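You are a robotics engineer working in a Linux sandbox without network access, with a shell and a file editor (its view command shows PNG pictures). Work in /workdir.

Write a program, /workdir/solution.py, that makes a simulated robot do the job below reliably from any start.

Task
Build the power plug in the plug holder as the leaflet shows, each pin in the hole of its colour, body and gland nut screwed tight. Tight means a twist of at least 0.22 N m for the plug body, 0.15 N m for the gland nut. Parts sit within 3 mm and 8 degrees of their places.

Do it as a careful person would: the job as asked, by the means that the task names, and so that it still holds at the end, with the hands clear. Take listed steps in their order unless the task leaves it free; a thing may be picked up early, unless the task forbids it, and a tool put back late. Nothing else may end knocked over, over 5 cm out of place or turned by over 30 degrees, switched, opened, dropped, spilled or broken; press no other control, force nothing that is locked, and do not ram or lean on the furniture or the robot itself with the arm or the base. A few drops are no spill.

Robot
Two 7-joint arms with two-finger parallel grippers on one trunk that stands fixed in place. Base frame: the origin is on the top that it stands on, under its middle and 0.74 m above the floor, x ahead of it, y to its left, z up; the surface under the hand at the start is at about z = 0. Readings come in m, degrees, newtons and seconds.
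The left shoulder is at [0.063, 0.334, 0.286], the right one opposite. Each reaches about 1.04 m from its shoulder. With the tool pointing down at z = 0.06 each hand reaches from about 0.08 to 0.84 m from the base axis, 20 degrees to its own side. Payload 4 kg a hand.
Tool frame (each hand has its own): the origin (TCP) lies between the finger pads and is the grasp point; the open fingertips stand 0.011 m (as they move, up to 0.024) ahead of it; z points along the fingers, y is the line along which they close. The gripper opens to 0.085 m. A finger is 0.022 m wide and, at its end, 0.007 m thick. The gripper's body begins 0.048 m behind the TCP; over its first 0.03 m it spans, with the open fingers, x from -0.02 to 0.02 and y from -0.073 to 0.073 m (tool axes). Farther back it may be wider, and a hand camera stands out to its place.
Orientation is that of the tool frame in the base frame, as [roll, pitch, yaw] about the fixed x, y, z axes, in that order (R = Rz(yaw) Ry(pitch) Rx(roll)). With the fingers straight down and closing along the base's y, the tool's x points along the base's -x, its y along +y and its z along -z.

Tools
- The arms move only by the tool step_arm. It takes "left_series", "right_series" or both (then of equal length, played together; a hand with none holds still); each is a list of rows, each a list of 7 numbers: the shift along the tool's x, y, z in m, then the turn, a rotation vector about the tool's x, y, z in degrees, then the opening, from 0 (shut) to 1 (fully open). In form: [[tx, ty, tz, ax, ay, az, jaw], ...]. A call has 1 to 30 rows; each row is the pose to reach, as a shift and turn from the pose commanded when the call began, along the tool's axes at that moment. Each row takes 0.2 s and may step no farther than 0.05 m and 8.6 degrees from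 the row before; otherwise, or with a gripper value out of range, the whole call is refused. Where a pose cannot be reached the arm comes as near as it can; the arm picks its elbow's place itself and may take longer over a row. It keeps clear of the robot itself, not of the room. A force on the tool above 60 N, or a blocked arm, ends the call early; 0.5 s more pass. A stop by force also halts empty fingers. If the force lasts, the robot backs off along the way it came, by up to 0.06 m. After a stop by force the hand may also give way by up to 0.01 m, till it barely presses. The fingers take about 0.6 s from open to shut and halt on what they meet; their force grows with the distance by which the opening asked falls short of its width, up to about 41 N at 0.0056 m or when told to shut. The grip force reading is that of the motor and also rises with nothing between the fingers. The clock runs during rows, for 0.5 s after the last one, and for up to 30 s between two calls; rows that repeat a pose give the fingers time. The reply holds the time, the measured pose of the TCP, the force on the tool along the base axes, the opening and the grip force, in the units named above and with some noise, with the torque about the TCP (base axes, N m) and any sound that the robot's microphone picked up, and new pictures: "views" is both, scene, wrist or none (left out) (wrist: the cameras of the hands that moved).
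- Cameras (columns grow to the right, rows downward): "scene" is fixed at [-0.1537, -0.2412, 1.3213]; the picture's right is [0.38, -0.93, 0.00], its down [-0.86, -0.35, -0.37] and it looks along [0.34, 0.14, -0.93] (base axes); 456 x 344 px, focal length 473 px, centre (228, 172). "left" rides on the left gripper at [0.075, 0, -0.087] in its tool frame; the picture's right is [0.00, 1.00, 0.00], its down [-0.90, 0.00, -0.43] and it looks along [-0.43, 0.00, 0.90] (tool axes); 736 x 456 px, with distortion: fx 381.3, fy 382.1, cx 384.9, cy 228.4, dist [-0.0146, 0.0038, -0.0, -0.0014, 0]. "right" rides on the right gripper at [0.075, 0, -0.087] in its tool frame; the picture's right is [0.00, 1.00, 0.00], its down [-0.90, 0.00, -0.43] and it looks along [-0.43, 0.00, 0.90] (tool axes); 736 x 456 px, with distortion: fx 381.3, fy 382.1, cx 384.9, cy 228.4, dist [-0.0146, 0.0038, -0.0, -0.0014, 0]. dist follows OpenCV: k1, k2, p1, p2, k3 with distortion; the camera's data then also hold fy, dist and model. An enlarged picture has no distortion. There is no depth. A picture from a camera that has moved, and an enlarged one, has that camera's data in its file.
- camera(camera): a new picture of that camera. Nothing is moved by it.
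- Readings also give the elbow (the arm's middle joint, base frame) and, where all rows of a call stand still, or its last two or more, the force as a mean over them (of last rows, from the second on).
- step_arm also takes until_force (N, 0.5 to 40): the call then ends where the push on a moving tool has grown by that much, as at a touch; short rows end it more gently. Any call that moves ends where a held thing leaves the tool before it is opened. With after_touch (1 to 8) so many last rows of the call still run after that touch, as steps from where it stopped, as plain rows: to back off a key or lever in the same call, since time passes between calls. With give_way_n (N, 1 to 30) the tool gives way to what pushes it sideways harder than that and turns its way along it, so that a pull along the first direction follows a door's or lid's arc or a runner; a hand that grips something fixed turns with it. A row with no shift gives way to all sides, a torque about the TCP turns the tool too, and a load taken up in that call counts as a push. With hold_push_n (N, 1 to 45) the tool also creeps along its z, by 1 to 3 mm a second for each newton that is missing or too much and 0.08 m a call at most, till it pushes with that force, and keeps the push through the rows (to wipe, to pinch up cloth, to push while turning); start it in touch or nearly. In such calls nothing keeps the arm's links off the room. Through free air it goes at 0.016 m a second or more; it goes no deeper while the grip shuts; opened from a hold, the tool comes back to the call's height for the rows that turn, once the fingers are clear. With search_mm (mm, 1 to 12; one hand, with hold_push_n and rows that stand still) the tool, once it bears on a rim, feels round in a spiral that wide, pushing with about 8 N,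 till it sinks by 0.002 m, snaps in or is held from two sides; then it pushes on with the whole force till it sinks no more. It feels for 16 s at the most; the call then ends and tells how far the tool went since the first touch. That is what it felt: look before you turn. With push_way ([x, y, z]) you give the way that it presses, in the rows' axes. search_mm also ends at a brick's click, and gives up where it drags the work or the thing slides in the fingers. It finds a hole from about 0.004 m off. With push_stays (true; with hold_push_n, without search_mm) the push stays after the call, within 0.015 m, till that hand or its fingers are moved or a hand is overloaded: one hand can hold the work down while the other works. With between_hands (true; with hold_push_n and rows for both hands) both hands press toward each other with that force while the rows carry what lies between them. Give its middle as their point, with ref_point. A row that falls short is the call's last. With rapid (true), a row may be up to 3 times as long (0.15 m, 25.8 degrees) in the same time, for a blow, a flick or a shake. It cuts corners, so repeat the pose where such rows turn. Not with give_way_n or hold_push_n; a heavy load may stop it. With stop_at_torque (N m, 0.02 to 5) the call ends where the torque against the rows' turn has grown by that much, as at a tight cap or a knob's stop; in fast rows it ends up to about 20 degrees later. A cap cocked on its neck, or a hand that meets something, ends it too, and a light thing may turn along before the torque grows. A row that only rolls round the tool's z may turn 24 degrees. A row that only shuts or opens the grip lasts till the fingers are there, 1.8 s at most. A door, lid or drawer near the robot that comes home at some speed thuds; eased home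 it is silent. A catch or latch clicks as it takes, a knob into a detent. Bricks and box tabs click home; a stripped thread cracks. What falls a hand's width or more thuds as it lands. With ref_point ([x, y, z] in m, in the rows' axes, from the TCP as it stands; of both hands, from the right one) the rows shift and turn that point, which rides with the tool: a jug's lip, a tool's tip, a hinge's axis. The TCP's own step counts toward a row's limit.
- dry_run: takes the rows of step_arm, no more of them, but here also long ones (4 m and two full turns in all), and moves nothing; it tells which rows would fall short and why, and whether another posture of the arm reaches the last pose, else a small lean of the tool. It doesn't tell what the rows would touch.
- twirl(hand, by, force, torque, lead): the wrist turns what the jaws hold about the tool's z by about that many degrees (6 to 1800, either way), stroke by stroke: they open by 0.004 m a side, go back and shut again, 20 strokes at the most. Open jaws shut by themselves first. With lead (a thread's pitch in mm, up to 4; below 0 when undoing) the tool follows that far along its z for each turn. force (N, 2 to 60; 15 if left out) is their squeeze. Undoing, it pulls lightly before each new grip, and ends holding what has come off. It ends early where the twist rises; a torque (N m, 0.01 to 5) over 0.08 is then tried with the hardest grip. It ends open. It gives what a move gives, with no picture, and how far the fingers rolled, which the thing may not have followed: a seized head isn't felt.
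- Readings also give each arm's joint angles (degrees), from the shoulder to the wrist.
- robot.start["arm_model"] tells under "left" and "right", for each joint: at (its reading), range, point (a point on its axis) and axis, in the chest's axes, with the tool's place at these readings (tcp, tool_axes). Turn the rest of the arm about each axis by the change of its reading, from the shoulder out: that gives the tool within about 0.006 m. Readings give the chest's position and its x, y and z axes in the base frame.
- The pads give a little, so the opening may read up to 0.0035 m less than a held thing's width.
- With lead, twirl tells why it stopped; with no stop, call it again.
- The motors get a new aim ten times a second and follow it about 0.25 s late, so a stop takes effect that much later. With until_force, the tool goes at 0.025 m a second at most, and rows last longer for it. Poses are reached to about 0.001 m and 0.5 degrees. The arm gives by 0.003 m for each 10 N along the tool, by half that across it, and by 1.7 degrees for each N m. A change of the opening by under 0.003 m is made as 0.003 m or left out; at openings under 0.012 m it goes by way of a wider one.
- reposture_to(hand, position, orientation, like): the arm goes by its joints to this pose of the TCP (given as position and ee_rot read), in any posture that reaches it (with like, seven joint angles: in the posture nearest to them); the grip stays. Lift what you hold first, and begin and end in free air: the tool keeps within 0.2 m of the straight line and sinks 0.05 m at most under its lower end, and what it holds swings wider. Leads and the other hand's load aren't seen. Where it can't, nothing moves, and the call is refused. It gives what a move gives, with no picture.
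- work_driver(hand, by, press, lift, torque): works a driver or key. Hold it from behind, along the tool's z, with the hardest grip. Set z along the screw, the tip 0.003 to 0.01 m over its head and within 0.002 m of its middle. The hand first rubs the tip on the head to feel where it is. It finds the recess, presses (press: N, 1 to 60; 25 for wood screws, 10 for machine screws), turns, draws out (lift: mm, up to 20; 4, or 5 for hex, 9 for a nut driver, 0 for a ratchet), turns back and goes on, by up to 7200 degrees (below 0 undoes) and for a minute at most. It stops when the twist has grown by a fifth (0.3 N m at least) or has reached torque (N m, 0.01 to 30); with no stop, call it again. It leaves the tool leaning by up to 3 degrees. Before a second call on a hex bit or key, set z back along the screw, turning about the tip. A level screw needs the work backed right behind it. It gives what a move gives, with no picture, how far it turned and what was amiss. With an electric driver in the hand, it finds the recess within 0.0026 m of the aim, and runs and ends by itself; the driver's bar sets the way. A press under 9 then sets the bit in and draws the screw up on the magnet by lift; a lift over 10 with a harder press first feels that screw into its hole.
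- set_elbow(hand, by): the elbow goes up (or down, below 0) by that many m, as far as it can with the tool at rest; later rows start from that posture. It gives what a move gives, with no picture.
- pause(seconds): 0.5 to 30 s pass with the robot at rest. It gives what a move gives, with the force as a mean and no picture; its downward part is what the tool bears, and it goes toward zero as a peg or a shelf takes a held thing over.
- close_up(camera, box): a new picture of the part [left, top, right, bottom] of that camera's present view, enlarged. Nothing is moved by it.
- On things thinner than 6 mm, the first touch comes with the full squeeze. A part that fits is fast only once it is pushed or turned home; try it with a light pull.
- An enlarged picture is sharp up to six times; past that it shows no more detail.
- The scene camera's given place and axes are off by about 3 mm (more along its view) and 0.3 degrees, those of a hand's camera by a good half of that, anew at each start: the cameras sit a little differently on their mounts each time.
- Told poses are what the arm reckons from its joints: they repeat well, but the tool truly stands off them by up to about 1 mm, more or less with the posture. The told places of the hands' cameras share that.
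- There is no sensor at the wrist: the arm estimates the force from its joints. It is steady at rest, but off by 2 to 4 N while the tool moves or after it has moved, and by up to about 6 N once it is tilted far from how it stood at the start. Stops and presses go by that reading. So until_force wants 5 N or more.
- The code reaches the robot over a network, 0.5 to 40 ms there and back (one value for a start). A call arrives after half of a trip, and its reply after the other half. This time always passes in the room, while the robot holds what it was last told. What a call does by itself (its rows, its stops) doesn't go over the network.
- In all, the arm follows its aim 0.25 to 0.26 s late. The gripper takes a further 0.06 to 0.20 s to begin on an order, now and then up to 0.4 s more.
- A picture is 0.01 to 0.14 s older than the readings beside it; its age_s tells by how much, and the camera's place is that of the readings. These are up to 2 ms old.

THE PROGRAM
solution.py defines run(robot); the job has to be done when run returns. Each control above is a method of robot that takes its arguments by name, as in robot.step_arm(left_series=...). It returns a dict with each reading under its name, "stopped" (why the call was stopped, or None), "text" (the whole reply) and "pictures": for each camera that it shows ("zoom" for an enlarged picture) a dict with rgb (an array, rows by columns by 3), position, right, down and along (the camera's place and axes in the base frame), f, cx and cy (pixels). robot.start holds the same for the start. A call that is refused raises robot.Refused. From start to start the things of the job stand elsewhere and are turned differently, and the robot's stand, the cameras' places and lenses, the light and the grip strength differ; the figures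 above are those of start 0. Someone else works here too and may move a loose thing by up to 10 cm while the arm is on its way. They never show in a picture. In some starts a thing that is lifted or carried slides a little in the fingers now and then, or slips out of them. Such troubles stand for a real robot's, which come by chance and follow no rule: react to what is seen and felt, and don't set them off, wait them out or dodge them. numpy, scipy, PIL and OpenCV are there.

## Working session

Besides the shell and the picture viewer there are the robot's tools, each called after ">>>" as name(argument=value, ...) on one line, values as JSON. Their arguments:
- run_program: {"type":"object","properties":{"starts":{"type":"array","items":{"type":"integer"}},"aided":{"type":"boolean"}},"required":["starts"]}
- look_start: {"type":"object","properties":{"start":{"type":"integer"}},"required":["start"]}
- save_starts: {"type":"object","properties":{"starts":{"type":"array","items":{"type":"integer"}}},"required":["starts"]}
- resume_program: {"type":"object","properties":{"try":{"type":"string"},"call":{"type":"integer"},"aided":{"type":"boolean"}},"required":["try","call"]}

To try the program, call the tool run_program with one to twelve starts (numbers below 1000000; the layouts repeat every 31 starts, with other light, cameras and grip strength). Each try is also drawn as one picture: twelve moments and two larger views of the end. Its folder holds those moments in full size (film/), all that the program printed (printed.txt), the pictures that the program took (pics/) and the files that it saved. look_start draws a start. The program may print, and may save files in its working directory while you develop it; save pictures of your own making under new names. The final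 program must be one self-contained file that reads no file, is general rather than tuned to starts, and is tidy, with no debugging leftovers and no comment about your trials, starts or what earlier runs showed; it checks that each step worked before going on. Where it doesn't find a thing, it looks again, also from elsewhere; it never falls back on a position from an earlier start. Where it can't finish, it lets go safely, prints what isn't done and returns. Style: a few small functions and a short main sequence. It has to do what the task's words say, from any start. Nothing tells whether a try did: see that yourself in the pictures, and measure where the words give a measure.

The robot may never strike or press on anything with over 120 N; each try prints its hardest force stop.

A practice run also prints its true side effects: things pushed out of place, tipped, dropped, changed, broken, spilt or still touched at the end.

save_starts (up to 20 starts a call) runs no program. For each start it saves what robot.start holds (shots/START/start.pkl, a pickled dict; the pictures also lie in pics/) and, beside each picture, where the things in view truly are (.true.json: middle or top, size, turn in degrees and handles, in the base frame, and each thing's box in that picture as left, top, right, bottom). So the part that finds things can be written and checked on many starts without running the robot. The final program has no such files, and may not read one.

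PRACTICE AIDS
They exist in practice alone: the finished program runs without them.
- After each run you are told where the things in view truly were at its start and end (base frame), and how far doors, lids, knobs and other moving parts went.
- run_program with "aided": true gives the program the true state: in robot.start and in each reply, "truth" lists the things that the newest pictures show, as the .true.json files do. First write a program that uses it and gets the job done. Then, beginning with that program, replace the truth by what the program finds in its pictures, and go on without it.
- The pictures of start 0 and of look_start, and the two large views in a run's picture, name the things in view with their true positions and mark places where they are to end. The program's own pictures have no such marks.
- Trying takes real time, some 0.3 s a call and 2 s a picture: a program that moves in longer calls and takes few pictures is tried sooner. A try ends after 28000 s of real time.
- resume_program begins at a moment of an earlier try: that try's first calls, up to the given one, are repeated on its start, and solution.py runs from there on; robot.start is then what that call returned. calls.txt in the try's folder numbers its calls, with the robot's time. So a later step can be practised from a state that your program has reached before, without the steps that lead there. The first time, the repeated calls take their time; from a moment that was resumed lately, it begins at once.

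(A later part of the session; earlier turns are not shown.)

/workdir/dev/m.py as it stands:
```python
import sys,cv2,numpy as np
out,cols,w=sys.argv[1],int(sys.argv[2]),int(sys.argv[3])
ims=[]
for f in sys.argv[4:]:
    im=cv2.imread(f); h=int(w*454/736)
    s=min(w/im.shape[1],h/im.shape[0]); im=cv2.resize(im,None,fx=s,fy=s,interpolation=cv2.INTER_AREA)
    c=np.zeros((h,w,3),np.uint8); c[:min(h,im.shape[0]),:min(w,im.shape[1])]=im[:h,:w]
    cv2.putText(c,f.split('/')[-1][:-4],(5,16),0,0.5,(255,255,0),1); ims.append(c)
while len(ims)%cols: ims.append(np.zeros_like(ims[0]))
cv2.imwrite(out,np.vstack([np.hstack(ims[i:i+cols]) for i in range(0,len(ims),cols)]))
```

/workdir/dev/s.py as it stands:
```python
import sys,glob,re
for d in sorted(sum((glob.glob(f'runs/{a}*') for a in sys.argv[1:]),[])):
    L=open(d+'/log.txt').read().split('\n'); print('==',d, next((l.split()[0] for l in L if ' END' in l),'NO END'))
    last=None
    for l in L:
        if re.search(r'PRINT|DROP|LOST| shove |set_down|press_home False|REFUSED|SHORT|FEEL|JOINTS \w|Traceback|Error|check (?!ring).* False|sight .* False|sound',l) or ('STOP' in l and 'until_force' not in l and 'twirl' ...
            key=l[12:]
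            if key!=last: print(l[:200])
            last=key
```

>>> run_program(starts=[56,52,55,57,59,60,61,37,58,42,43,53], aided=true)

```text
start 56: the program ran to its end; ended at 865 s after 461 calls; force stops 0; side effects: none; picture: runs/051_start56/film.png
truly, at the start (base frame, m): plug shell middle [0.141, 0.053, 0.032], turned -92.0 degrees; contact carrier middle [0.129, 0.19, 0.015], turned -9.0 degrees; pin retainer middle [0.265, 0.422, 0.006], turned -109.0 degrees; sealing ring middle [0.26, 0.33, 0.004], turned 98.0 degrees; clamping cage middle [0.454, -0.206, 0.012], turned -56.0 degrees; cable grommet middle [0.398, 0.069, 0.013], turned -162.0 degrees; plug body middle [0.437, 0.408, 0.03], turned 87.0 degrees; gland nut middle [0.415, -0.006, 0.017], turned 91.0 degrees; leaflet middle [0.57, 0.07, 0.133], turned -87.0 degrees; parts carton middle [0.605, -0.34, 0.075], turned -92.0 degrees
truly, at the end (base frame, m): plug shell middle [0.238, 0.125, 0.042], turned -90.0 degrees; contact carrier middle [0.238, 0.126, 0.069], turned -91.0 degrees; pin retainer middle [0.239, 0.126, 0.092], turned 125.0 degrees; sealing ring middle [0.24, 0.126, 0.061], turned 98.0 degrees; cable grommet middle [0.24, 0.124, 0.149], turned -102.0 degrees; plug body middle [0.24, 0.125, 0.104], turned 76.0 degrees; gland nut middle [0.24, 0.125, 0.15], turned -74.0 degrees
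Trying again: the fingers missed the cage.

start 52: the program ran to its end; ended at 878 s after 460 calls; force stops 0; side effects: none; picture: runs/051_start52/film.png
truly, at the start (base frame, m): plug shell middle [0.242, 0.076, 0.032], turned 2.0 degrees; green contact pin middle [0.23, -0.148, 0.049], turned -90.0 degrees; brown contact pin middle [0.23, -0.034, 0.048], turned -90.0 degrees; black contact pin middle [0.23, -0.186, 0.048], turned -90.0 degrees; grey contact pin middle [0.23, -0.072, 0.048], turned -90.0 degrees; blue contact pin middle [0.23, -0.11, 0.048], turned -90.0 degrees; pin retainer middle [0.17, 0.471, 0.006], turned -115.0 degrees; sealing ring middle [0.348, 0.523, 0.004], turned -136.0 degrees; clamping cage middle [0.049, -0.129, 0.012], turned 93.0 degrees; cable grommet middle [0.346, -0.212, 0.013], turned -8.0 degrees; plug body middle [0.057, 0.479, 0.03], turned -101.0 degrees; gland nut middle [0.258, -0.272, 0.017], turned 17.0 degrees; leaflet middle [0.509, 0.176, 0.133], turned -98.0 degrees; parts carton middle [0.605, -0.24, 0.075], turned -92.0 degrees
truly, at the end (base frame, m): plug shell middle [0.239, 0.225, 0.042], turned -91.0 degrees; contact carrier middle [0.239, 0.225, 0.069], turned -91.0 degrees; pin retainer middle [0.241, 0.225, 0.092], turned -91.0 degrees; sealing ring middle [0.24, 0.225, 0.061], turned 152.0 degrees; cable grommet middle [0.24, 0.225, 0.149], turned 39.0 degrees; plug body middle [0.24, 0.225, 0.104], turned -110.0 degrees; gland nut middle [0.24, 0.225, 0.15], turned -114.0 degrees

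start 55: the program ran to its end; ended at 963 s after 485 calls; force stops 0; side effects: none; picture: runs/051_start55/film.png
truly, at the start (base frame, m): plug shell middle [0.074, 0.599, 0.032], turned -14.0 degrees; contact carrier middle [0.318, 0.133, 0.015], turned -52.0 degrees; green contact pin middle [0.18, -0.098, 0.049], turned -90.0 degrees; brown contact pin middle [0.18, 0.016, 0.048], turned -90.0 degrees; black contact pin middle [0.18, -0.136, 0.048], turned -90.0 degrees; grey contact pin middle [0.18, -0.022, 0.048], turned -90.0 degrees; blue contact pin middle [0.18, -0.06, 0.048], turned -90.0 degrees; pin retainer middle [0.342, 0.41, 0.006], turned -173.0 degrees; sealing ring middle [0.132, 0.475, 0.004], turned -75.0 degrees; clamping cage middle [0.186, 0.114, 0.012], turned 151.0 degrees; cable grommet middle [0.244, -0.02, 0.013], turned -6.0 degrees; plug body middle [0.335, 0.578, 0.03], turned -42.0 degrees; gland nut middle [0.017, -0.089, 0.017], turned 83.0 degrees; parts carton middle [0.555, 0.61, 0.075], turned -87.0 degrees; leaflet middle [0.518, 0.213, 0.133], turned -94.0 degrees; parts carton middle [0.555, -0.19, 0.075], turned -92.0 degrees
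truly, at the end (base frame, m): plug shell middle [0.188, 0.275, 0.042], turned -91.0 degrees; contact carrier middle [0.189, 0.274, 0.069], turned -90.0 degrees; pin retainer middle [0.19, 0.274, 0.092], turned -90.0 degrees; sealing ring middle [0.189, 0.275, 0.061], turned -59.0 degrees; clamping cage middle [0.19, 0.275, 0.141], turned 68.0 degrees; cable grommet middle [0.19, 0.275, 0.149], turned 3.0 degrees; plug body middle [0.19, 0.275, 0.104], turned 16.0 degrees; gland nut middle [0.19, 0.275, 0.15], turned -38.0 degrees
Trying again: neither hand has room there.
Trying again: neither hand has room there.

start 57: the program ran to its end; ended at 1017 s after 576 calls; force stops 0; side effects: none; picture: runs/051_start57/film.png
truly, at the start (base frame, m): plug shell middle [0.252, 0.115, 0.032], turned 82.0 degrees; contact carrier middle [0.355, 0.554, 0.015], turned -25.0 degrees; pin retainer middle [0.231, 0.437, 0.006], turned 131.0 degrees; sealing ring middle [0.229, 0.345, 0.004], turned 148.0 degrees; clamping cage middle [0.145, -0.187, 0.012], turned -157.0 degrees; cable grommet middle [0.361, -0.141, 0.013], turned -81.0 degrees; plug body middle [0.405, 0.288, 0.03], turned 146.0 degrees; gland nut middle [0.3, 0.028, 0.017], turned 21.0 degrees; parts carton middle [0.605, -0.24, 0.075], turned -92.0 degrees; leaflet middle [0.59, 0.144, 0.133], turned -93.0 degrees
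truly, at the end (base frame, m): plug shell middle [0.239, 0.225, 0.042], turned -88.0 degrees; contact carrier middle [0.239, 0.225, 0.069], turned -91.0 degrees; green contact pin middle [0.225, 0.225, 0.062], turned -47.0 degrees; brown contact pin middle [0.236, 0.211, 0.063], turned -90.0 degrees; black contact pin middle [0.253, 0.216, 0.063], turned -44.0 degrees; grey contact pin middle [0.253, 0.234, 0.063], turned -14.0 degrees; blue contact pin middle [0.236, 0.24, 0.063], turned -73.0 degrees; pin retainer middle [0.241, 0.225, 0.092], turned -18.0 degrees; sealing ring middle [0.241, 0.225, 0.061], turned 129.0 degrees; clamping cage middle [0.145, -0.187, 0.012], turned -157.0 degrees; cable grommet middle [0.361, -0.141, 0.013], turned -81.0 degrees; plug body middle [0.201, 0.133, 0.029], turned -53.0 degrees; gland nut middle [0.298, 0.025, 0.017], turned 22.0 degrees
Trying again: the grey pin slipped out of the fingers.
Trying again: the grey pin slipped out of the fingers.
Trying again: the grey pin slipped out of the fingers.
Trying again: the fingers missed the retainer.
Trying again: the body slipped out of the fingers.
Not done: body, cage, grommet, nut, because the body could not be built in.

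start 59: the program ran to its end; ended at 905 s after 448 calls; force stops 0; side effects: none; picture: runs/051_start59/film.png
truly, at the start (base frame, m): plug shell middle [0.277, 0.132, 0.032], turned -82.0 degrees; contact carrier middle [0.05, -0.098, 0.015], turned -12.0 degrees; green contact pin middle [0.18, -0.398, 0.049], turned -90.0 degrees; brown contact pin middle [0.18, -0.284, 0.048], turned -90.0 degrees; black contact pin middle [0.18, -0.436, 0.048], turned -90.0 degrees; grey contact pin middle [0.18, -0.322, 0.048], turned -90.0 degrees; blue contact pin middle [0.18, -0.36, 0.048], turned -90.0 degrees; pin retainer middle [0.292, 0.253, 0.006], turned 93.0 degrees; sealing ring middle [0.323, -0.003, 0.004], turned 134.0 degrees; clamping cage middle [0.233, -0.228, 0.012], turned -167.0 degrees; cable grommet middle [0.262, -0.133, 0.013], turned 104.0 degrees; plug body middle [-0.038, 0.13, 0.03], turned 161.0 degrees; gland nut middle [0.31, -0.376, 0.017], turned -100.0 degrees; leaflet middle [0.508, -0.094, 0.133], turned -96.0 degrees; parts carton middle [0.555, -0.49, 0.075], turned -92.0 degrees
truly, at the end (base frame, m): plug shell middle [0.188, -0.025, 0.042], turned -92.0 degrees; contact carrier middle [0.189, -0.026, 0.069], turned -92.0 degrees; green contact pin middle [0.175, -0.025, 0.062], turned -138.0 degrees; brown contact pin middle [0.184, -0.04, 0.063], turned -108.0 degrees; black contact pin middle [0.201, -0.035, 0.063], turned -153.0 degrees; grey contact pin middle [0.202, -0.017, 0.063], turned -94.0 degrees; blue contact pin middle [0.186, -0.011, 0.063], turned -95.0 degrees; pin retainer middle [0.19, -0.026, 0.092], turned 124.0 degrees; sealing ring middle [0.189, -0.025, 0.061],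 turned 110.0 degrees; clamping cage middle [0.19, -0.025, 0.141], turned -172.0 degrees; cable grommet middle [0.19, -0.025, 0.149], turned 107.0 degrees; plug body middle [0.19, -0.025, 0.104], turned 32.0 degrees; gland nut middle [0.19, -0.025, 0.15], turned 155.0 degrees
Trying again: no clear route for the right arm.
Trying again: no clear route for the right arm.
Trying again: no clear route for the right arm.
Trying again: no clear route for the left arm.

start 60: the program ran to its end; ended at 847 s after 442 calls; force stops 0; side effects: none; picture: runs/051_start60/film.png
truly, at the start (base frame, m): plug shell middle [0.262, 0.104, 0.032], turned -71.0 degrees; contact carrier middle [0.029, 0.428, 0.015], turned 154.0 degrees; green contact pin middle [0.13, -0.148, 0.049], turned -90.0 degrees; brown contact pin middle [0.13, -0.034, 0.048], turned -90.0 degrees; black contact pin middle [0.13, -0.186, 0.048], turned -90.0 degrees; grey contact pin middle [0.13, -0.072, 0.048], turned -90.0 degrees; blue contact pin middle [0.13, -0.11, 0.048], turned -90.0 degrees; sealing ring middle [0.192, 0.39, 0.004], turned 159.0 degrees; clamping cage middle [0.221, -0.283, 0.012], turned 4.0 degrees; cable grommet middle [0.025, -0.105, 0.013], turned -125.0 degrees; plug body middle [0.238, 0.55, 0.03], turned 169.0 degrees; gland nut middle [0.228, -0.105, 0.017], turned -128.0 degrees; parts carton middle [0.505, -0.24, 0.075], turned -92.0 degrees; leaflet middle [0.505, 0.153, 0.133], turned -83.0 degrees
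truly, at the end (base frame, m): plug shell middle [0.139, 0.225, 0.042], turned -88.0 degrees; contact carrier middle [0.14, 0.225, 0.069], turned -89.0 degrees; green contact pin middle [0.126, 0.225, 0.062], turned 166.0 degrees; brown contact pin middle [0.137, 0.21, 0.063], turned -179.0 degrees; black contact pin middle [0.154, 0.216, 0.063], turned -118.0 degrees; grey contact pin middle [0.153, 0.234, 0.063], turned 121.0 degrees; blue contact pin middle [0.136, 0.239, 0.063], turned 107.0 degrees; pin retainer middle [0.142, 0.225, 0.092], turned -161.0 degrees; sealing ring middle [0.141, 0.224, 0.061], turned -36.0 degrees; clamping cage middle [0.221, -0.283, 0.012], turned 4.0 degrees; cable grommet middle [0.025, -0.105, 0.013], turned -125.0 degrees; plug body middle [0.14, 0.225, 0.11], turned 12.0 degrees; gland nut middle [0.228, -0.105, 0.017], turned -128.0 degrees
Trying again: the carrier slipped out of the fingers.
Trying again: the ring slipped out of the fingers.
Trying again: neither hand has room there.
Trying again: neither hand has room there.
Trying again: neither hand has room there.
Trying again: neither hand has room there.
Not done: body, cage, grommet, nut, because neither hand has room there.

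start 61: the program ran to its end; ended at 608 s after 374 calls; force stops 0; side effects: none; picture: runs/051_start61/film.png
truly, at the start (base frame, m): plug shell middle [0.129, 0.222, 0.032], turned 96.0 degrees; contact carrier middle [0.31, 0.247, 0.015], turned 149.0 degrees; green contact pin middle [0.28, -0.298, 0.049], turned -90.0 degrees; brown contact pin middle [0.28, -0.184, 0.048], turned -90.0 degrees; black contact pin middle [0.28, -0.336, 0.048], turned -90.0 degrees; grey contact pin middle [0.28, -0.222, 0.048], turned -90.0 degrees; blue contact pin middle [0.28, -0.26, 0.048], turned -90.0 degrees; pin retainer middle [0.4, 0.256, 0.006], turned 117.0 degrees; sealing ring middle [0.161, 0.101, 0.004], turned 125.0 degrees; clamping cage middle [0.117, -0.214, 0.012], turned -156.0 degrees; cable grommet middle [0.5, -0.319, 0.013], turned 106.0 degrees; plug body middle [0.366, 0.103, 0.03], turned 89.0 degrees; gland nut middle [0.151, -0.289, 0.017], turned -75.0 degrees; leaflet middle [0.521, -0.015, 0.133], turned -90.0 degrees; parts carton middle [0.655, -0.39, 0.075], turned -92.0 degrees
truly, at the end (base frame, m): plug shell middle [0.289, 0.074, 0.042], turned -90.0 degrees; contact carrier middle [0.289, 0.074, 0.069], turned -93.0 degrees; green contact pin middle [0.275, 0.075, 0.062], turned -79.0 degrees; brown contact pin middle [0.285, 0.06, 0.063], turned 72.0 degrees; black contact pin middle [0.302, 0.065, 0.063], turned -91.0 degrees; grey contact pin middle [0.303, 0.083, 0.063], turned -31.0 degrees; blue contact pin middle [0.286, 0.089, 0.063], turned -75.0 degrees; pin retainer middle [0.29, 0.075, 0.092], turned 123.0 degrees; sealing ring middle [0.29, 0.075, 0.061], turned 38.0 degrees;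 clamping cage middle [0.117, -0.214, 0.012], turned -156.0 degrees; cable grommet middle [0.5, -0.319, 0.013], turned 106.0 degrees; plug body middle [0.366, 0.083, 0.029], turned -169.0 degrees; gland nut middle [0.151, -0.289, 0.017], turned -75.0 degrees
Trying again: the brown pin slipped out of the fingers.
Trying again: neither hand has room there.
Trying again: neither hand has room there.
Trying again: neither hand has room there.
Trying again: neither hand has room there.
Not done: body, cage, grommet, nut, because neither hand has room there.

start 37: the program ran to its end; ended at 805 s after 407 calls; force stops 0; side effects: none; picture: runs/051_start37/film.png
truly, at the start (base frame, m): plug shell middle [0.295, 0.23, 0.032], turned -79.0 degrees; contact carrier middle [0.013, 0.179, 0.015], turned -38.0 degrees; green contact pin middle [0.13, -0.148, 0.049], turned -90.0 degrees; brown contact pin middle [0.13, -0.034, 0.048], turned -90.0 degrees; black contact pin middle [0.13, -0.186, 0.048], turned -90.0 degrees; grey contact pin middle [0.13, -0.072, 0.048], turned -90.0 degrees; blue contact pin middle [0.13, -0.11, 0.048], turned -90.0 degrees; pin retainer middle [0.309, 0.335, 0.006], turned 76.0 degrees; sealing ring middle [0.026, 0.422, 0.004], turned 175.0 degrees; clamping cage middle [0.154, 0.102, 0.012], turned 144.0 degrees; cable grommet middle [-0.007, -0.104, 0.013], turned 51.0 degrees; plug body middle [0.279, 0.493, 0.03], turned -133.0 degrees; gland nut middle [0.191, -0.013, 0.017], turned -152.0 degrees; leaflet middle [0.507, 0.154, 0.133], turned -86.0 degrees; parts carton middle [0.505, 0.56, 0.075], turned -87.0 degrees; parts carton middle [0.505, -0.24, 0.075], turned -92.0 degrees
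truly, at the end (base frame, m): plug shell middle [0.138, 0.225, 0.042], turned -90.0 degrees; contact carrier middle [0.138, 0.226, 0.069], turned -89.0 degrees; green contact pin middle [0.124, 0.226, 0.062], turned 166.0 degrees; brown contact pin middle [0.135, 0.212, 0.063], turned -164.0 degrees; black contact pin middle [0.152, 0.217, 0.063], turned -135.0 degrees; grey contact pin middle [0.151, 0.235, 0.063], turned -166.0 degrees; blue contact pin middle [0.134, 0.241, 0.063], turned -162.0 degrees; pin retainer middle [0.139, 0.227, 0.092], turned 91.0 degrees; sealing ring middle [0.139, 0.226, 0.071], turned 127.0 degrees; clamping cage middle [0.154, 0.102, 0.012], turned 144.0 degrees; cable grommet middle [-0.007, -0.104, 0.013], turned 51.0 degrees; plug body middle [0.279, 0.493, 0.03], turned -133.0 degrees; gland nut middle [0.191, -0.013, 0.017], turned -152.0 degrees
Trying again: no clear route for the right arm.
Trying again: no clear route for the right arm.
Trying again: the left arm was stopped on its way.
Trying again: the blue pin slipped out of the fingers.
Trying again: the retainer slipped out of the fingers.
Trying again: the retainer slipped out of the fingers.
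Trying again: neither hand has room there.
Trying again: neither hand has room there.
Trying again: neither hand has room there.
Trying again: neither hand has room there.
Not done: ring, body, cage, grommet, nut, because neither hand has room there.

start 58: the program ran to its end; ended at 1022 s after 505 calls; force stops 0; side effects: none; picture: runs/051_start58/film.png
truly, at the start (base frame, m): plug shell middle [0.063, 0.546, 0.032], turned 140.0 degrees; contact carrier middle [0.33, 0.359, 0.015], turned 103.0 degrees; green contact pin middle [0.18, -0.098, 0.049], turned -90.0 degrees; black contact pin middle [0.18, -0.136, 0.048], turned -90.0 degrees; pin retainer middle [0.043, 0.448, 0.006], turned -110.0 degrees; sealing ring middle [0.165, 0.39, 0.004], turned -55.0 degrees; clamping cage middle [0.375, 0.222, 0.012], turned 108.0 degrees; cable grommet middle [0.302, 0.146, 0.013], turned -77.0 degrees; plug body middle [0.282, 0.259, 0.03], turned 57.0 degrees; gland nut middle [0.23, 0.154, 0.017], turned 104.0 degrees; parts carton middle [0.555, 0.61, 0.075], turned -87.0 degrees; leaflet middle [0.524, 0.187, 0.133], turned -85.0 degrees; parts carton middle [0.555, -0.19, 0.075], turned -92.0 degrees
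truly, at the end (base frame, m): plug shell middle [0.188, 0.275, 0.042], turned -91.0 degrees; contact carrier middle [0.189, 0.274, 0.069], turned -92.0 degrees; green contact pin middle [0.174, 0.275, 0.062], turned 164.0 degrees; brown contact pin middle [0.185, 0.26, 0.063], turned 165.0 degrees; grey contact pin middle [0.202, 0.283, 0.063], turned 172.0 degrees; blue contact pin middle [0.185, 0.288, 0.063], turned -122.0 degrees; pin retainer middle [0.19, 0.274, 0.092], turned 125.0 degrees; sealing ring middle [0.19, 0.275, 0.061], turned -53.0 degrees; clamping cage middle [0.19, 0.275, 0.141], turned -108.0 degrees; cable grommet middle [0.19, 0.275, 0.149], turned -7.0 degrees; plug body middle [0.19, 0.275, 0.104], turned 34.0 degrees; gland nut middle [0.19, 0.275, 0.15], turned -17.0 degrees
Trying again: the carrier slipped out of the fingers.

start 42: the program ran to its end; ended at 923 s after 469 calls; force stops 0; side effects: none; picture: runs/051_start42/film.png
truly, at the start (base frame, m): plug shell middle [0.318, 0.188, 0.032], turned 169.0 degrees; contact carrier middle [0.148, 0.269, 0.015], turned -93.0 degrees; sealing ring middle [0.279, 0.07, 0.004], turned -124.0 degrees; cable grommet middle [0.183, 0.078, 0.013], turned 34.0 degrees; plug body middle [0.265, 0.479, 0.03], turned 24.0 degrees; gland nut middle [0.053, 0.12, 0.017], turned -89.0 degrees; leaflet middle [0.555, 0.132, 0.133], turned -92.0 degrees; parts carton middle [0.555, 0.51, 0.075], turned -87.0 degrees; parts carton middle [0.555, -0.29, 0.075], turned -92.0 degrees
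truly, at the end (base frame, m): plug shell middle [0.188, 0.175, 0.042], turned -91.0 degrees; contact carrier middle [0.189, 0.174, 0.069], turned -90.0 degrees; pin retainer middle [0.19, 0.174, 0.092], turned 54.0 degrees; sealing ring middle [0.19, 0.174, 0.061], turned -145.0 degrees; cable grommet middle [0.19, 0.174, 0.149], turned 40.0 degrees; plug body middle [0.19, 0.175, 0.104], turned 34.0 degrees; gland nut middle [0.19, 0.175, 0.15], turned 36.0 degrees

start 43: the program ran to its end; ended at 888 s after 465 calls; force stops 0; side effects: none; picture: runs/051_start43/film.png
truly, at the start (base frame, m): plug shell middle [0.186, -0.158, 0.032], turned 103.0 degrees; contact carrier middle [0.076, 0.096, 0.015], turned -140.0 degrees; green contact pin middle [0.18, -0.398, 0.049], turned -90.0 degrees; brown contact pin middle [0.18, -0.284, 0.048], turned -90.0 degrees; black contact pin middle [0.18, -0.436, 0.048], turned -90.0 degrees; grey contact pin middle [0.18, -0.322, 0.048], turned -90.0 degrees; blue contact pin middle [0.18, -0.36, 0.048], turned -90.0 degrees; pin retainer middle [0.243, 0.148, 0.006], turned -125.0 degrees; sealing ring middle [0.39, 0.218, 0.004], turned -1.0 degrees; cable grommet middle [0.078, -0.096, 0.013], turned -97.0 degrees; plug body middle [0.324, 0.046, 0.03], turned 155.0 degrees; gland nut middle [0.268, -0.168, 0.017], turned -10.0 degrees; leaflet middle [0.536, -0.102, 0.133], turned -105.0 degrees; parts carton middle [0.555, -0.49, 0.075], turned -92.0 degrees; parts carton middle [0.555, 0.31, 0.075], turned -87.0 degrees
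truly, at the end (base frame, m): plug shell middle [0.188, -0.025, 0.042], turned -90.0 degrees; contact carrier middle [0.188, -0.025, 0.069], turned -90.0 degrees; green contact pin middle [0.174, -0.025, 0.062], turned -16.0 degrees; brown contact pin middle [0.184, -0.039, 0.063], turned -106.0 degrees; black contact pin middle [0.201, -0.034, 0.063], turned -151.0 degrees; grey contact pin middle [0.201, -0.017, 0.063], turned -76.0 degrees; blue contact pin middle [0.184, -0.011, 0.063], turned -76.0 degrees; pin retainer middle [0.189, -0.026, 0.092], turned -90.0 degrees; sealing ring middle [0.189, -0.026, 0.061], turned -8.0 degrees; clamping cage middle [0.189, -0.025, 0.141], turned -5.0 degrees; cable grommet middle [0.189, -0.024, 0.149], turned -53.0 degrees; plug body middle [0.189, -0.025, 0.104], turned -13.0 degrees; gland nut middle [0.189, -0.025, 0.15], turned 137.0 degrees
Trying again: the ring slipped out of the fingers.

start 53: the program ran to its end; ended at 371 s after 203 calls; force stops 0; side effects: none; picture: runs/051_start53/film.png
truly, at the start (base frame, m): plug shell middle [0.371, 0.238, 0.032], turned 114.0 degrees; contact carrier middle [0.181, 0.306, 0.015], turned 173.0 degrees; green contact pin middle [0.23, -0.248, 0.049], turned -90.0 degrees; black contact pin middle [0.23, -0.286, 0.048], turned -90.0 degrees; grey contact pin middle [0.23, -0.172, 0.048], turned -90.0 degrees; blue contact pin middle [0.23, -0.21, 0.048], turned -90.0 degrees; pin retainer middle [0.197, 0.426, 0.006], turned 84.0 degrees; sealing ring middle [0.211, -0.025, 0.004], turned -76.0 degrees; clamping cage middle [0.163, 0.213, 0.012], turned -139.0 degrees; cable grommet middle [0.19, -0.128, 0.013], turned 20.0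 degrees; plug body middle [0.378, 0.387, 0.03], turned -143.0 degrees; gland nut middle [0.362, 0.019, 0.017], turned 73.0 degrees; leaflet middle [0.556, 0.072, 0.133], turned -92.0 degrees; parts carton middle [0.605, 0.46, 0.075], turned -87.0 degrees; parts carton middle [0.605, -0.34, 0.075], turned -92.0 degrees
truly, at the end (base frame, m): plug shell middle [0.239, 0.125, 0.042], turned -90.0 degrees; contact carrier middle [0.239, 0.125, 0.069], turned -89.0 degrees; green contact pin middle [0.225, 0.125, 0.062], turned -89.0 degrees; brown contact pin middle [0.236, 0.111, 0.063], turned -103.0 degrees; black contact pin middle [0.253, 0.116, 0.063], turned -90.0 degrees; grey contact pin middle [-0.109, 0.166, 0.005], turned 61.0 degrees; blue contact pin middle [0.23, -0.21, 0.048], turned -90.0 degrees; pin retainer middle [0.197, 0.426, 0.006], turned 84.0 degrees; sealing ring middle [0.211, -0.025, 0.004], turned -76.0 degrees; clamping cage middle [0.163, 0.213, 0.012], turned -139.0 degrees; cable grommet middle [0.19, -0.128, 0.013], turned 20.0 degrees; plug body middle [0.378, 0.387, 0.03], turned -143.0 degrees; gland nut middle [0.362, 0.019, 0.017], turned 73.0 degrees
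Trying again: the grey pin didn't go in.
Trying again: the grey pin didn't go in.
Trying again: the grey pin didn't go in.
Trying again: there is no room to set the grey pin down.
Trying again: there is no room to set the grey pin down.
Trying again: there is no room to set the grey pin down.
Trying again: there is no room to set the grey pin down.
Not done: grey pin, blue pin, retainer, ring, body, cage, grommet, nut, because there is no room to set the grey pin down.
While the left hand withdrew: there is no room to set the grey pin down.
```

```bash
cd /workdir && python3 dev/s.py 051 | cut -c1-170 | head -130
```

```text
== runs/051_start37 804.7
 143.9 #71  PRINT Trying again: no clear route for the right arm.
 194.6 #82  REFUSED left from [94.9, -25.2, -47.7, 74.7, 36.7, 107.5, -15.3] [-0.0365, 0.167, 0.6431] to [64.0, -50.0, -50.0, 59.0, 54.0, 114.0, -51.0] [-0.007, 0.383, 0.
 215.7 #93  sight carrier False o19 [0.07] [ 2.5 -2.5  0.   0.   0.   2.1] [ 13.5 179.8  14.8] yaw -128.5 tilt 0 true [-73. 191.  15.] yaw -125 tilt 0 [0.1s]
 277.2 #108 REFUSED left from [-107.2, 33.1, 140.1, 64.3, 46.3, 117.9, 46.0] [0.0617, 0.2544, 0.7202] to [50.0, -26.0, -45.0, 49.0, 76.0, 112.0, -32.0] [0.155, 0.312, 0.8
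 289.7 #111 SHORT [-10.1 -31.3  50.9  15.1  -6.6   1.9] time: 289.7 left_position: [0.2052, 0.3414, 0.86] left_ee_rot: [-158.0, -75.3, -9.3] left_ft_force: [-3.0, 0.7, 7.
 289.7 #111 PRINT Trying again: the left arm was stopped on its way.
 353.6 #132 set_down  [0.6s]
 372.7 #144    travel right JOINTS carrier 2.8s [ 56.  36.  -1. 101. -43.  45. 108.] off [-0. -1.  1. -0.]
 549.9 #259 PRINT Trying again: the blue pin slipped out of the fingers.
 622.6 #301    step_arm STOP stopped in row 1 (right hand): the held thing left the tool [ 2.1  0.9 -2.5] z 0.0544 []
 622.6 #301 PRINT Trying again: the retainer slipped out of the fingers.
 647.9 #317    step_arm STOP stopped in row 4 (right hand): the held thing left the tool [-1.  -0.7 -1.6] z 0.0705 []
 647.9 #317 PRINT Trying again: the retainer slipped out of the fingers.
 736.3 #365 REFUSED left from [-54.5, 48.6, 26.8, 134.7, -1.0, 41.5, -151.2] [0.0119, 0.4468, 0.0447] to [-22.0, 18.0, 3.0, 121.0, 10.0, 62.0, 23.0] [0.251, 0.473, 0.162]
 754.9 #369    travel left JOINTS ring 18.6s [-11.  42. -36. 111.   4.  76. 151.] off [ 0.  0. -0.  0.]
 776.0 #378 REFUSED left from [42.3, -12.7, -29.3, 31.2, 59.6, 113.3, -58.4] [0.2704, 0.2812, 0.8511] to [50.0, -26.0, -45.0, 49.0, 76.0, 112.0, -32.0] [0.155, 0.312, 0.8
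 784.6 #384 PRINT Trying again: neither hand has room there.
 797.0 #400 PRINT Not done: ring, body, cage, grommet, nut, because neither hand has room there.
== runs/051_start42 923.1
 532.8 #320 REFUSED left from [44.4, -12.8, -28.2, 31.4, 60.2, 113.4, -58.6] [0.2709, 0.282, 0.8507] to [50.0, -26.0, -45.0, 49.0, 76.0, 112.0, -32.0] [0.155, 0.312, 0.87
== runs/051_start43 888.1
 414.8 #253    step_arm STOP stopped in row 10 (right hand): the held thing left the tool [1.8 0.2 0.7] z 0.0694 []
 414.8 #253 PRINT Trying again: the ring slipped out of the fingers.
 655.6 #367    travel right JOINTS cage 8.3s [ 62.   7.   2. 122.  -0.  51.  45.] off [ 1.  1. -0.  0.]
== runs/051_start52 878.4
 456.9 #291 set_down  [0.4s]
 654.3 #365    travel left JOINTS cage 3.6s [ 47.  -5.   3. 134.   1.  52. -90.] off [ 4.  3.  1. -1.]
== runs/051_start53 370.6
 304.9 #180    FEEL [-2.3 -0.8 -1.9] ["left joints allow a turn about the tool's z of: [260.0, -190.0]", 'the left tool went since the first touch: [-0.0024, -0.0005, -0.
 305.8 #181 PRINT Trying again: the grey pin didn't go in.
 330.7 #188    FEEL [ 2.5  1.3 -0.3] ["left joints allow a turn about the tool's z of: [210.0, -240.0]", 'the left tool went since the first touch: [0.0023, 0.0012, -0.00
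 331.7 #189 PRINT Trying again: the grey pin didn't go in.
 356.0 #196    FEEL [ 2.  -0.1 -0.1] ["left joints allow a turn about the tool's z of: [220.0, -220.0]", 'the left tool went since the first touch: [0.0023, 0.0, -0.0001]
 356.9 #197 PRINT Trying again: the grey pin didn't go in.
 356.9 #197 set_down TROUBLE there is no room to set the grey pin down 
 356.9 #197 PRINT Trying again: there is no room to set the grey pin down.
 356.9 #197 set_down TROUBLE there is no room to set the grey pin down 
 356.9 #197 PRINT Trying again: there is no room to set the grey pin down.
 356.9 #197 set_down TROUBLE there is no room to set the grey pin down 
 356.9 #197 PRINT Trying again: there is no room to set the grey pin down.
 356.9 #197 set_down TROUBLE there is no room to set the grey pin down 
 356.9 #197 PRINT Trying again: there is no room to set the grey pin down.
 356.9 #197 set_down TROUBLE there is no room to set the grey pin down 
 356.9 #197 PRINT Not done: grey pin, blue pin, retainer, ring, body, cage, grommet, nut, because there is no room to set the grey pin down.
 356.9 #197 set_down TROUBLE there is no room to set the grey pin down 
 356.9 #197 PRINT While the left hand withdrew: there is no room to set the grey pin down.
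== runs/051_start55 962.8
  87.8 #42  sight shell False o11 [0.09] [-3.1 -5.1  0.  -0.   0.  -2.6] [ 73.6 599.5  31. ] yaw -103.6 tilt 0 true [ 41. 641.  32.] yaw -103 tilt 0 [0.1s]
 141.9 #62     travel left JOINTS shell 14.8s [-41.  42. -20. 112.  -4.  69. 158.] off [-2. -2.  1. -1.]
 447.4 #264 PRINT Trying again: neither hand has room there.
 461.9 #275 press_home False  ring [191. 276.  71.] yaw -142 tilt 19 [0.9s]
 488.0 #293 PRINT Trying again: neither hand has room there.
 959.5 #483 REFUSED right from [52.4, -9.9, -24.3, 33.9, 32.5, 102.7, -58.4] [0.2404, -0.1024, 0.8276] to [50.0, -26.0, -45.0, 49.0, 76.0, 112.0, -32.0] [0.155, -0.312, 0
== runs/051_start56 865.1
 361.9 #222    travel right JOINTS retainer 8.0s [  81.   47.    5.   67.    5.   78. -142.] off [ 1.  2. -2.  1.]
 623.7 #355 PRINT Trying again: the fingers missed the cage.
 649.8 #373    step_arm STOP stopped in row 2 (left hand): it sank and bears again, or is held from two sides [-2.1 -1.3  1.6] z 0.1731 []
 649.8 #373    FEEL [  0.2   0.6 -13.9] ["left joints allow a turn about the tool's z of: [180.0, -240.0]", 'the left tool went since the first touch: [0.0002, 0.0009, -0
== runs/051_start57 1017.4
 318.4 #186    step_arm STOP stopped in row 17 (right hand): the held thing left the tool [-0.5  0.6  0.7] z 0.2068 []
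 318.4 #186 PRINT Trying again: the grey pin slipped out of the fingers.
 405.6 #234    step_arm STOP stopped in row 5 (right hand): the held thing left the tool [-1.1  1.7  1.8] z 0.0691 []
 405.6 #234 set_down TROUBLE the grey pin slipped out of the fingers 
 405.6 #234 PRINT Trying again: the grey pin slipped out of the fingers.
 412.8 #238 sight grey pin False o61 [0.12, 0.23, 0.11, 0.12, 0.13, 0.1, 0.13, 0.12, 0.12, 0.12, 0.11, 0.16, 0.29, 0.25, 0.23, 0.2, 0.21, 0.13, 0.13, 0.14, 0.15, 0.1, 0.1
 433.3 #252    step_arm STOP stopped in row 7 (right hand): the held thing left the tool [-1.   0.9  0.7] z 0.0563 []
 433.3 #252 set_down TROUBLE the grey pin slipped out of the fingers 
 433.3 #252 PRINT Trying again: the grey pin slipped out of the fingers.
 439.6 #256 sight grey pin False o65 [0.17, 0.21, 0.14, 0.17, 0.14, 0.15, 0.14, 0.18, 0.19, 0.15, 0.16, 0.2, 0.24, 0.22, 0.21, 0.19, 0.12, 0.11, 0.15, 0.19, 0.22, 0.14, 0
 494.8 #283 set_down  [0.4s]
 589.9 #350 PRINT Trying again: the fingers missed the retainer.
 594.7 #354 sight retainer False o91 [0.09, 0.1, 0.09, 0.11] [-0.2 -0.2  0.   0.   0.  -0.9] [230.5 436.9   5.9] yaw -30.6 tilt 0 true [165. 461.   6.] yaw 33 tilt 0 [0.5
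 757.1 #451 set_down  [0.4s]
 775.3 #463    step_arm STOP stopped in row 13 (right hand): the held thing left the tool [-0.6  2.2  1.5] z 0.1561 []
 775.3 #463 PRINT Trying again: the body slipped out of the fingers.
1004.9 #573 PRINT Not done: body, cage, grommet, nut, because the body could not be built in.
== runs/051_start58 1021.7
 162.4 #79     step_arm STOP stopped in row 10 (right hand): the held thing left the tool [ 0.1 -1.6  0.7] z 0.0713 []
 162.4 #79  PRINT Trying again: the carrier slipped out of the fingers.
== runs/051_start59 904.6
 443.1 #281 PRINT Trying again: no clear route for the right arm.
 479.0 #284 PRINT Trying again: no clear route for the left arm.
 538.5 #305    travel left JOINTS body 21.3s [-23.  35. -14. 126. -26.  72. 161.] off [-2. -2.  1. -1.]
== runs/051_start60 846.9
 176.9 #88     reposture_to STOP stopped (left hand): the held thing left the tool [-0.9  1.5 -1. ] z 0.1382 []
 176.9 #88  set_down TROUBLE the carrier slipped out of the fingers 
 176.9 #88  PRINT Trying again: the carrier slipped out of the fingers.
 244.8 #117 set_down  [0.5s]
 286.7 #136 set_down  [0.4s]
 572.0 #305    travel right JOINTS retainer 4.6s [ 54.  59.   4.  58. -41.  90. 129.] off [ 1.  2. -1.  0.]
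 611.3 #324 sight ring False o79 [0.08] [-0.9 -8.9  0.2 -0.   0.   0. ] [191.2 390.4   3.9] yaw -5.7 tilt 0 true [249. 326.   4.] yaw 70 tilt 0 [0.1s]
 649.2 #343    step_arm STOP stopped in row 11 (left hand): the held thing left the tool [-0.6 -0.4  1.6] z 0.0721 []
 649.2 #343 PRINT Trying again: the ring slipped out of the fingers.
 797.7 #410    FEEL [ -3.8   0.8 -26.7] ["left joints allow a turn about the tool's z of: [140.0, -360.0]", 'the left tool went since the first touch: [-0.0035, 0.0001, -
 810.0 #417 PRINT Trying again: neither hand has room there.
 838.7 #439 PRINT Not done: body, cage, grommet, nut, because neither hand has room there.
== runs/051_start61 607.8
 214.3 #127    step_arm STOP stopped in row 11 (left hand): the held thing left the tool [-2.1 -1.   0.8] z 0.1209 []
 214.3 #127 PRINT Trying again: the brown pin slipped out of the fingers.
 256.1 #148 set_down  [0.5s]
 507.3 #324 sight body False o87 [0.28] [ 0.4  2.8 -5.4 -2.8  2.2 -0. ] [365.3 104.6  29.5] yaw 97.4 tilt 90 true [366.  83.  29.] yaw 101 tilt 90 [0.1s]
 523.1 #333 STATE shove body
 523.1 #333 shove TROUBLE neither hand has room there 
 523.1 #333 PRINT Trying again: neither hand has room there.
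 542.0 #343 STATE shove body
 542.0 #343 shove TROUBLE neither hand has room there 
 542.0 #343 PRINT Trying again: neither hand has room there.
 560.9 #353 STATE shove body
 560.9 #353 shove TROUBLE neither hand has room there 
 560.9 #353 PRINT Trying again: neither hand has room there.
 579.0 #362 STATE shove body
 579.0 #362 shove TROUBLE neither hand has room there 
 579.0 #362 PRINT Trying again: neither hand has room there.
 597.0 #371 STATE shove body
 597.0 #371 shove TROUBLE neither hand has room there 
 597.0 #371 PRINT Not done: body, cage, grommet, nut, because neither hand has room there.
```

```bash
cd /workdir && grep -n "STATE build_in grey" runs/051_start53/log.txt; sed -n '/STATE build_in grey/,$p' runs/051_start53/log.txt | cut -c1-260
```

```text
80: 264.1 #163 STATE build_in grey pin
 264.1 #163 STATE build_in grey pin
 264.1 #163 plan grey pin left lean -0 yaw -270 cost 0.17 at [ 228.99 -172.04   96.27] [0.4s]
 268.4 #164    travel left glide  4.3s [ 55.  38. -30.  77.  20.  70.   4.] off [-16. -29.  19. -14.]
 269.4 #166 sight grey pin True o46 [0.78] [ 0.5  0.6  0.1 -0.   0.1  0. ] [ 229.6 -171.4   47.7] yaw 0.1 tilt 0 true [ 230. -172.   48.] yaw -180 tilt 0 [0.1s]
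 271.5 #169 sight grey pin True o47 [0.76] [-0.2 -0.4 -0.1 -0.1  0.1 -0. ] [ 229.4 -171.8   47.6] yaw 0.1 tilt 0 true [ 230. -172.   48.] yaw -180 tilt 0 [0.1s]
 281.9 #174    travel left glide grey pin 4.7s [ 27.  -2. -20. 129.  -0.  53.  13.] off [-20. -19.  -0.   1.]
 282.9 #176 sight_held grey pin o48 [0.54, 0.59, 0.6, 0.62, 0.63] [-3.1 -0.   1.3 -0.2  4.2 -0. ] left lean 0 yaw -240 cost 0.12 at [250.81 134.73 129.82] 0.0107 [0.2s]
 282.9 #177 sight_stack o49 [0.76] [-0.3 -0.7  0.2  0.1 -0.2 -0. ] [0.5s]
 287.8 #179    step_arm STOP stopped in row 11 (left hand): until_force [-2.3 -1.6 -0.5] z 0.1738 []
 304.9 #180    FEEL [-2.3 -0.8 -1.9] ["left joints allow a turn about the tool's z of: [260.0, -190.0]", 'the left tool went since the first touch: [-0.0024, -0.0005, -0.0018]']
 305.8 #181 insert TROUBLE the grey pin didn't go in o50 [0.78] [-0.1  0.2  0.1  0.   0.   0.3]
 305.8 #181 PRINT Trying again: the grey pin didn't go in.
 308.1 #182    travel left glide grey pin 2.3s [ 20.  -0. -17. 128.  -3.  52.  71.] off [-18. -18.  -0.   1.]
 309.1 #184 sight_held grey pin o51 [0.39, 0.44, 0.38, 0.43, 0.28] [-1.1  0.1 -4.9  0.5  3.8 -0. ] left lean -3 yaw 75 cost 0.08 at [250.98 133.36 130.32] 0.0107 [0.2s]
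 309.1 #185 sight_stack o52 [0.62] [-0.3 -0.2 -0.5 -0.9  0.2  0. ] [0.5s]
 313.8 #187    step_arm STOP stopped in row 12 (left hand): until_force [-1.1 -1.9  0.7] z 0.1723 []
 330.7 #188    FEEL [ 2.5  1.3 -0.3] ["left joints allow a turn about the tool's z of: [210.0, -240.0]", 'the left tool went since the first touch: [0.0023, 0.0012, -0.0003]']
 331.7 #189 insert TROUBLE the grey pin didn't go in o53 [0.85] [-0.1  0.3  0.1  0.  -0.   0.3]
 331.7 #189 PRINT Trying again: the grey pin didn't go in.
 333.1 #190    travel left glide grey pin 1.4s [ 24.   1. -20. 127.   2.  53.  44.] off [-20. -20.   0.   0.]
 334.1 #192 sight_held grey pin o54 [0.49, 0.53, 0.48, 0.49, 0.44] [-0.6  0.3 -2.9 -0.3  0.8  0. ] left lean 2 yaw -270 cost 0.05 at [251.35 129.58 129.64] 0.0107 [0.2s]
 334.1 #193 sight_stack o55 [0.59] [-0.1  0.2  0.1 -0.2 -0.8 -0.1] [0.5s]
 338.8 #195    step_arm STOP stopped in row 11 (left hand): until_force [-0.7 -3.5  3. ] z 0.1722 []
 356.0 #196    FEEL [ 2.  -0.1 -0.1] ["left joints allow a turn about the tool's z of: [220.0, -220.0]", 'the left tool went since the first touch: [0.0023, 0.0, -0.0001]']
 356.9 #197 insert TROUBLE the grey pin didn't go in o56 [0.81] [-0.1  0.4  0.1 -0.   0.   0.2]
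 356.9 #197 PRINT Trying again: the grey pin didn't go in.
 356.9 #197 set_down TROUBLE there is no room to set the grey pin down 
 356.9 #197 PRINT Trying again: there is no room to set the grey pin down.
 356.9 #197 set_down TROUBLE there is no room to set the grey pin down 
 356.9 #197 PRINT Trying again: there is no room to set the grey pin down.
 356.9 #197 set_down TROUBLE there is no room to set the grey pin down 
 356.9 #197 PRINT Trying again: there is no room to set the grey pin down.
 356.9 #197 set_down TROUBLE there is no room to set the grey pin down 
 356.9 #197 PRINT Trying again: there is no room to set the grey pin down.
 356.9 #197 set_down TROUBLE there is no room to set the grey pin down 
 356.9 #197 PRINT Not done: grey pin, blue pin, retainer, ring, body, cage, grommet, nut, because there is no room to set the grey pin down.
 356.9 #197 set_down TROUBLE there is no room to set the grey pin down 
 356.9 #197 PRINT While the left hand withdrew: there is no room to set the grey pin down.
 360.4 #198    step_arm STOP stopped in row 13 (left hand): until_force [ 1.1 -2.1  1.8] z 0.172 []
 360.4 #198    let_go grey pin part at [   0.1    0.4   59.3   -0.2    0.8 -179. ] [ 1.1 -2.1  1.8]
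 370.6 #203 END 37.863757257
```

```bash
cd /workdir && python3 dev/m.py dev/a.png 3 520 runs/051_start53/o048* runs/051_start53/o049* runs/051_start53/o050* runs/051_start53/o051* runs/051_start53/o053* runs/051_start53/o054*; grep "sight_held" runs/051_start53/log.txt | cut -c1-200
```

```text
 126.7 #59  sight_held shell o12 [0.65, 0.66, 0.65, 0.65, 0.65] [-1.1 -0.3 -4.   0.1 -0.1  0.1] right lean -0 yaw -210 cost 0.24 at [242.86 125.8   61.07] 0.0589 [0.3s]
 158.1 #84  sight_held carrier o20 [0.84, 0.84, 0.85, 0.85, 0.84] [-3.3  0.8 -7.1  0.1  0.3 -0. ] right lean 15 yaw -135 cost 0.18 at [238.7  124.08  98.58] 0.0444 [0.2s]
 197.7 #110 sight_held green pin o27 [0.62, 0.64, 0.4, 0.58, 0.4] [-1.4  0.6 -3.2  0.1  1.  -0. ] left lean -0 yaw -120 cost 0.12 at [224.73 125.11 130.58] 0.0107 [0.2s]
 224.3 #132 sight_held brown pin o34 [0.81, 0.76, 0.69, 0.72, 0.65] [-0.2  0.2 -0.1 -0.1  0.4  0. ] left lean -0 yaw -120 cost 0.08 at [234.51 110.69 130.19] 0.0104 [0.2s]
 252.9 #154 sight_held black pin o41 [0.59, 0.6, 0.53, 0.69, 0.51] [-0.7 -0.3 -0.8 -0.1 -5.9  0. ] left lean -0 yaw -150 cost 0.14 at [251.02 116.6  130.63] 0.0107 [0.2s]
 282.9 #176 sight_held grey pin o48 [0.54, 0.59, 0.6, 0.62, 0.63] [-3.1 -0.   1.3 -0.2  4.2 -0. ] left lean 0 yaw -240 cost 0.12 at [250.81 134.73 129.82] 0.0107 [0.2s]
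 309.1 #184 sight_held grey pin o51 [0.39, 0.44, 0.38, 0.43, 0.28] [-1.1  0.1 -4.9  0.5  3.8 -0. ] left lean -3 yaw 75 cost 0.08 at [250.98 133.36 130.32] 0.0107 [0.2s]
 334.1 #192 sight_held grey pin o54 [0.49, 0.53, 0.48, 0.49, 0.44] [-0.6  0.3 -2.9 -0.3  0.8  0. ] left lean 2 yaw -270 cost 0.05 at [251.35 129.58 129.64] 0.0107 [0.2s]
```

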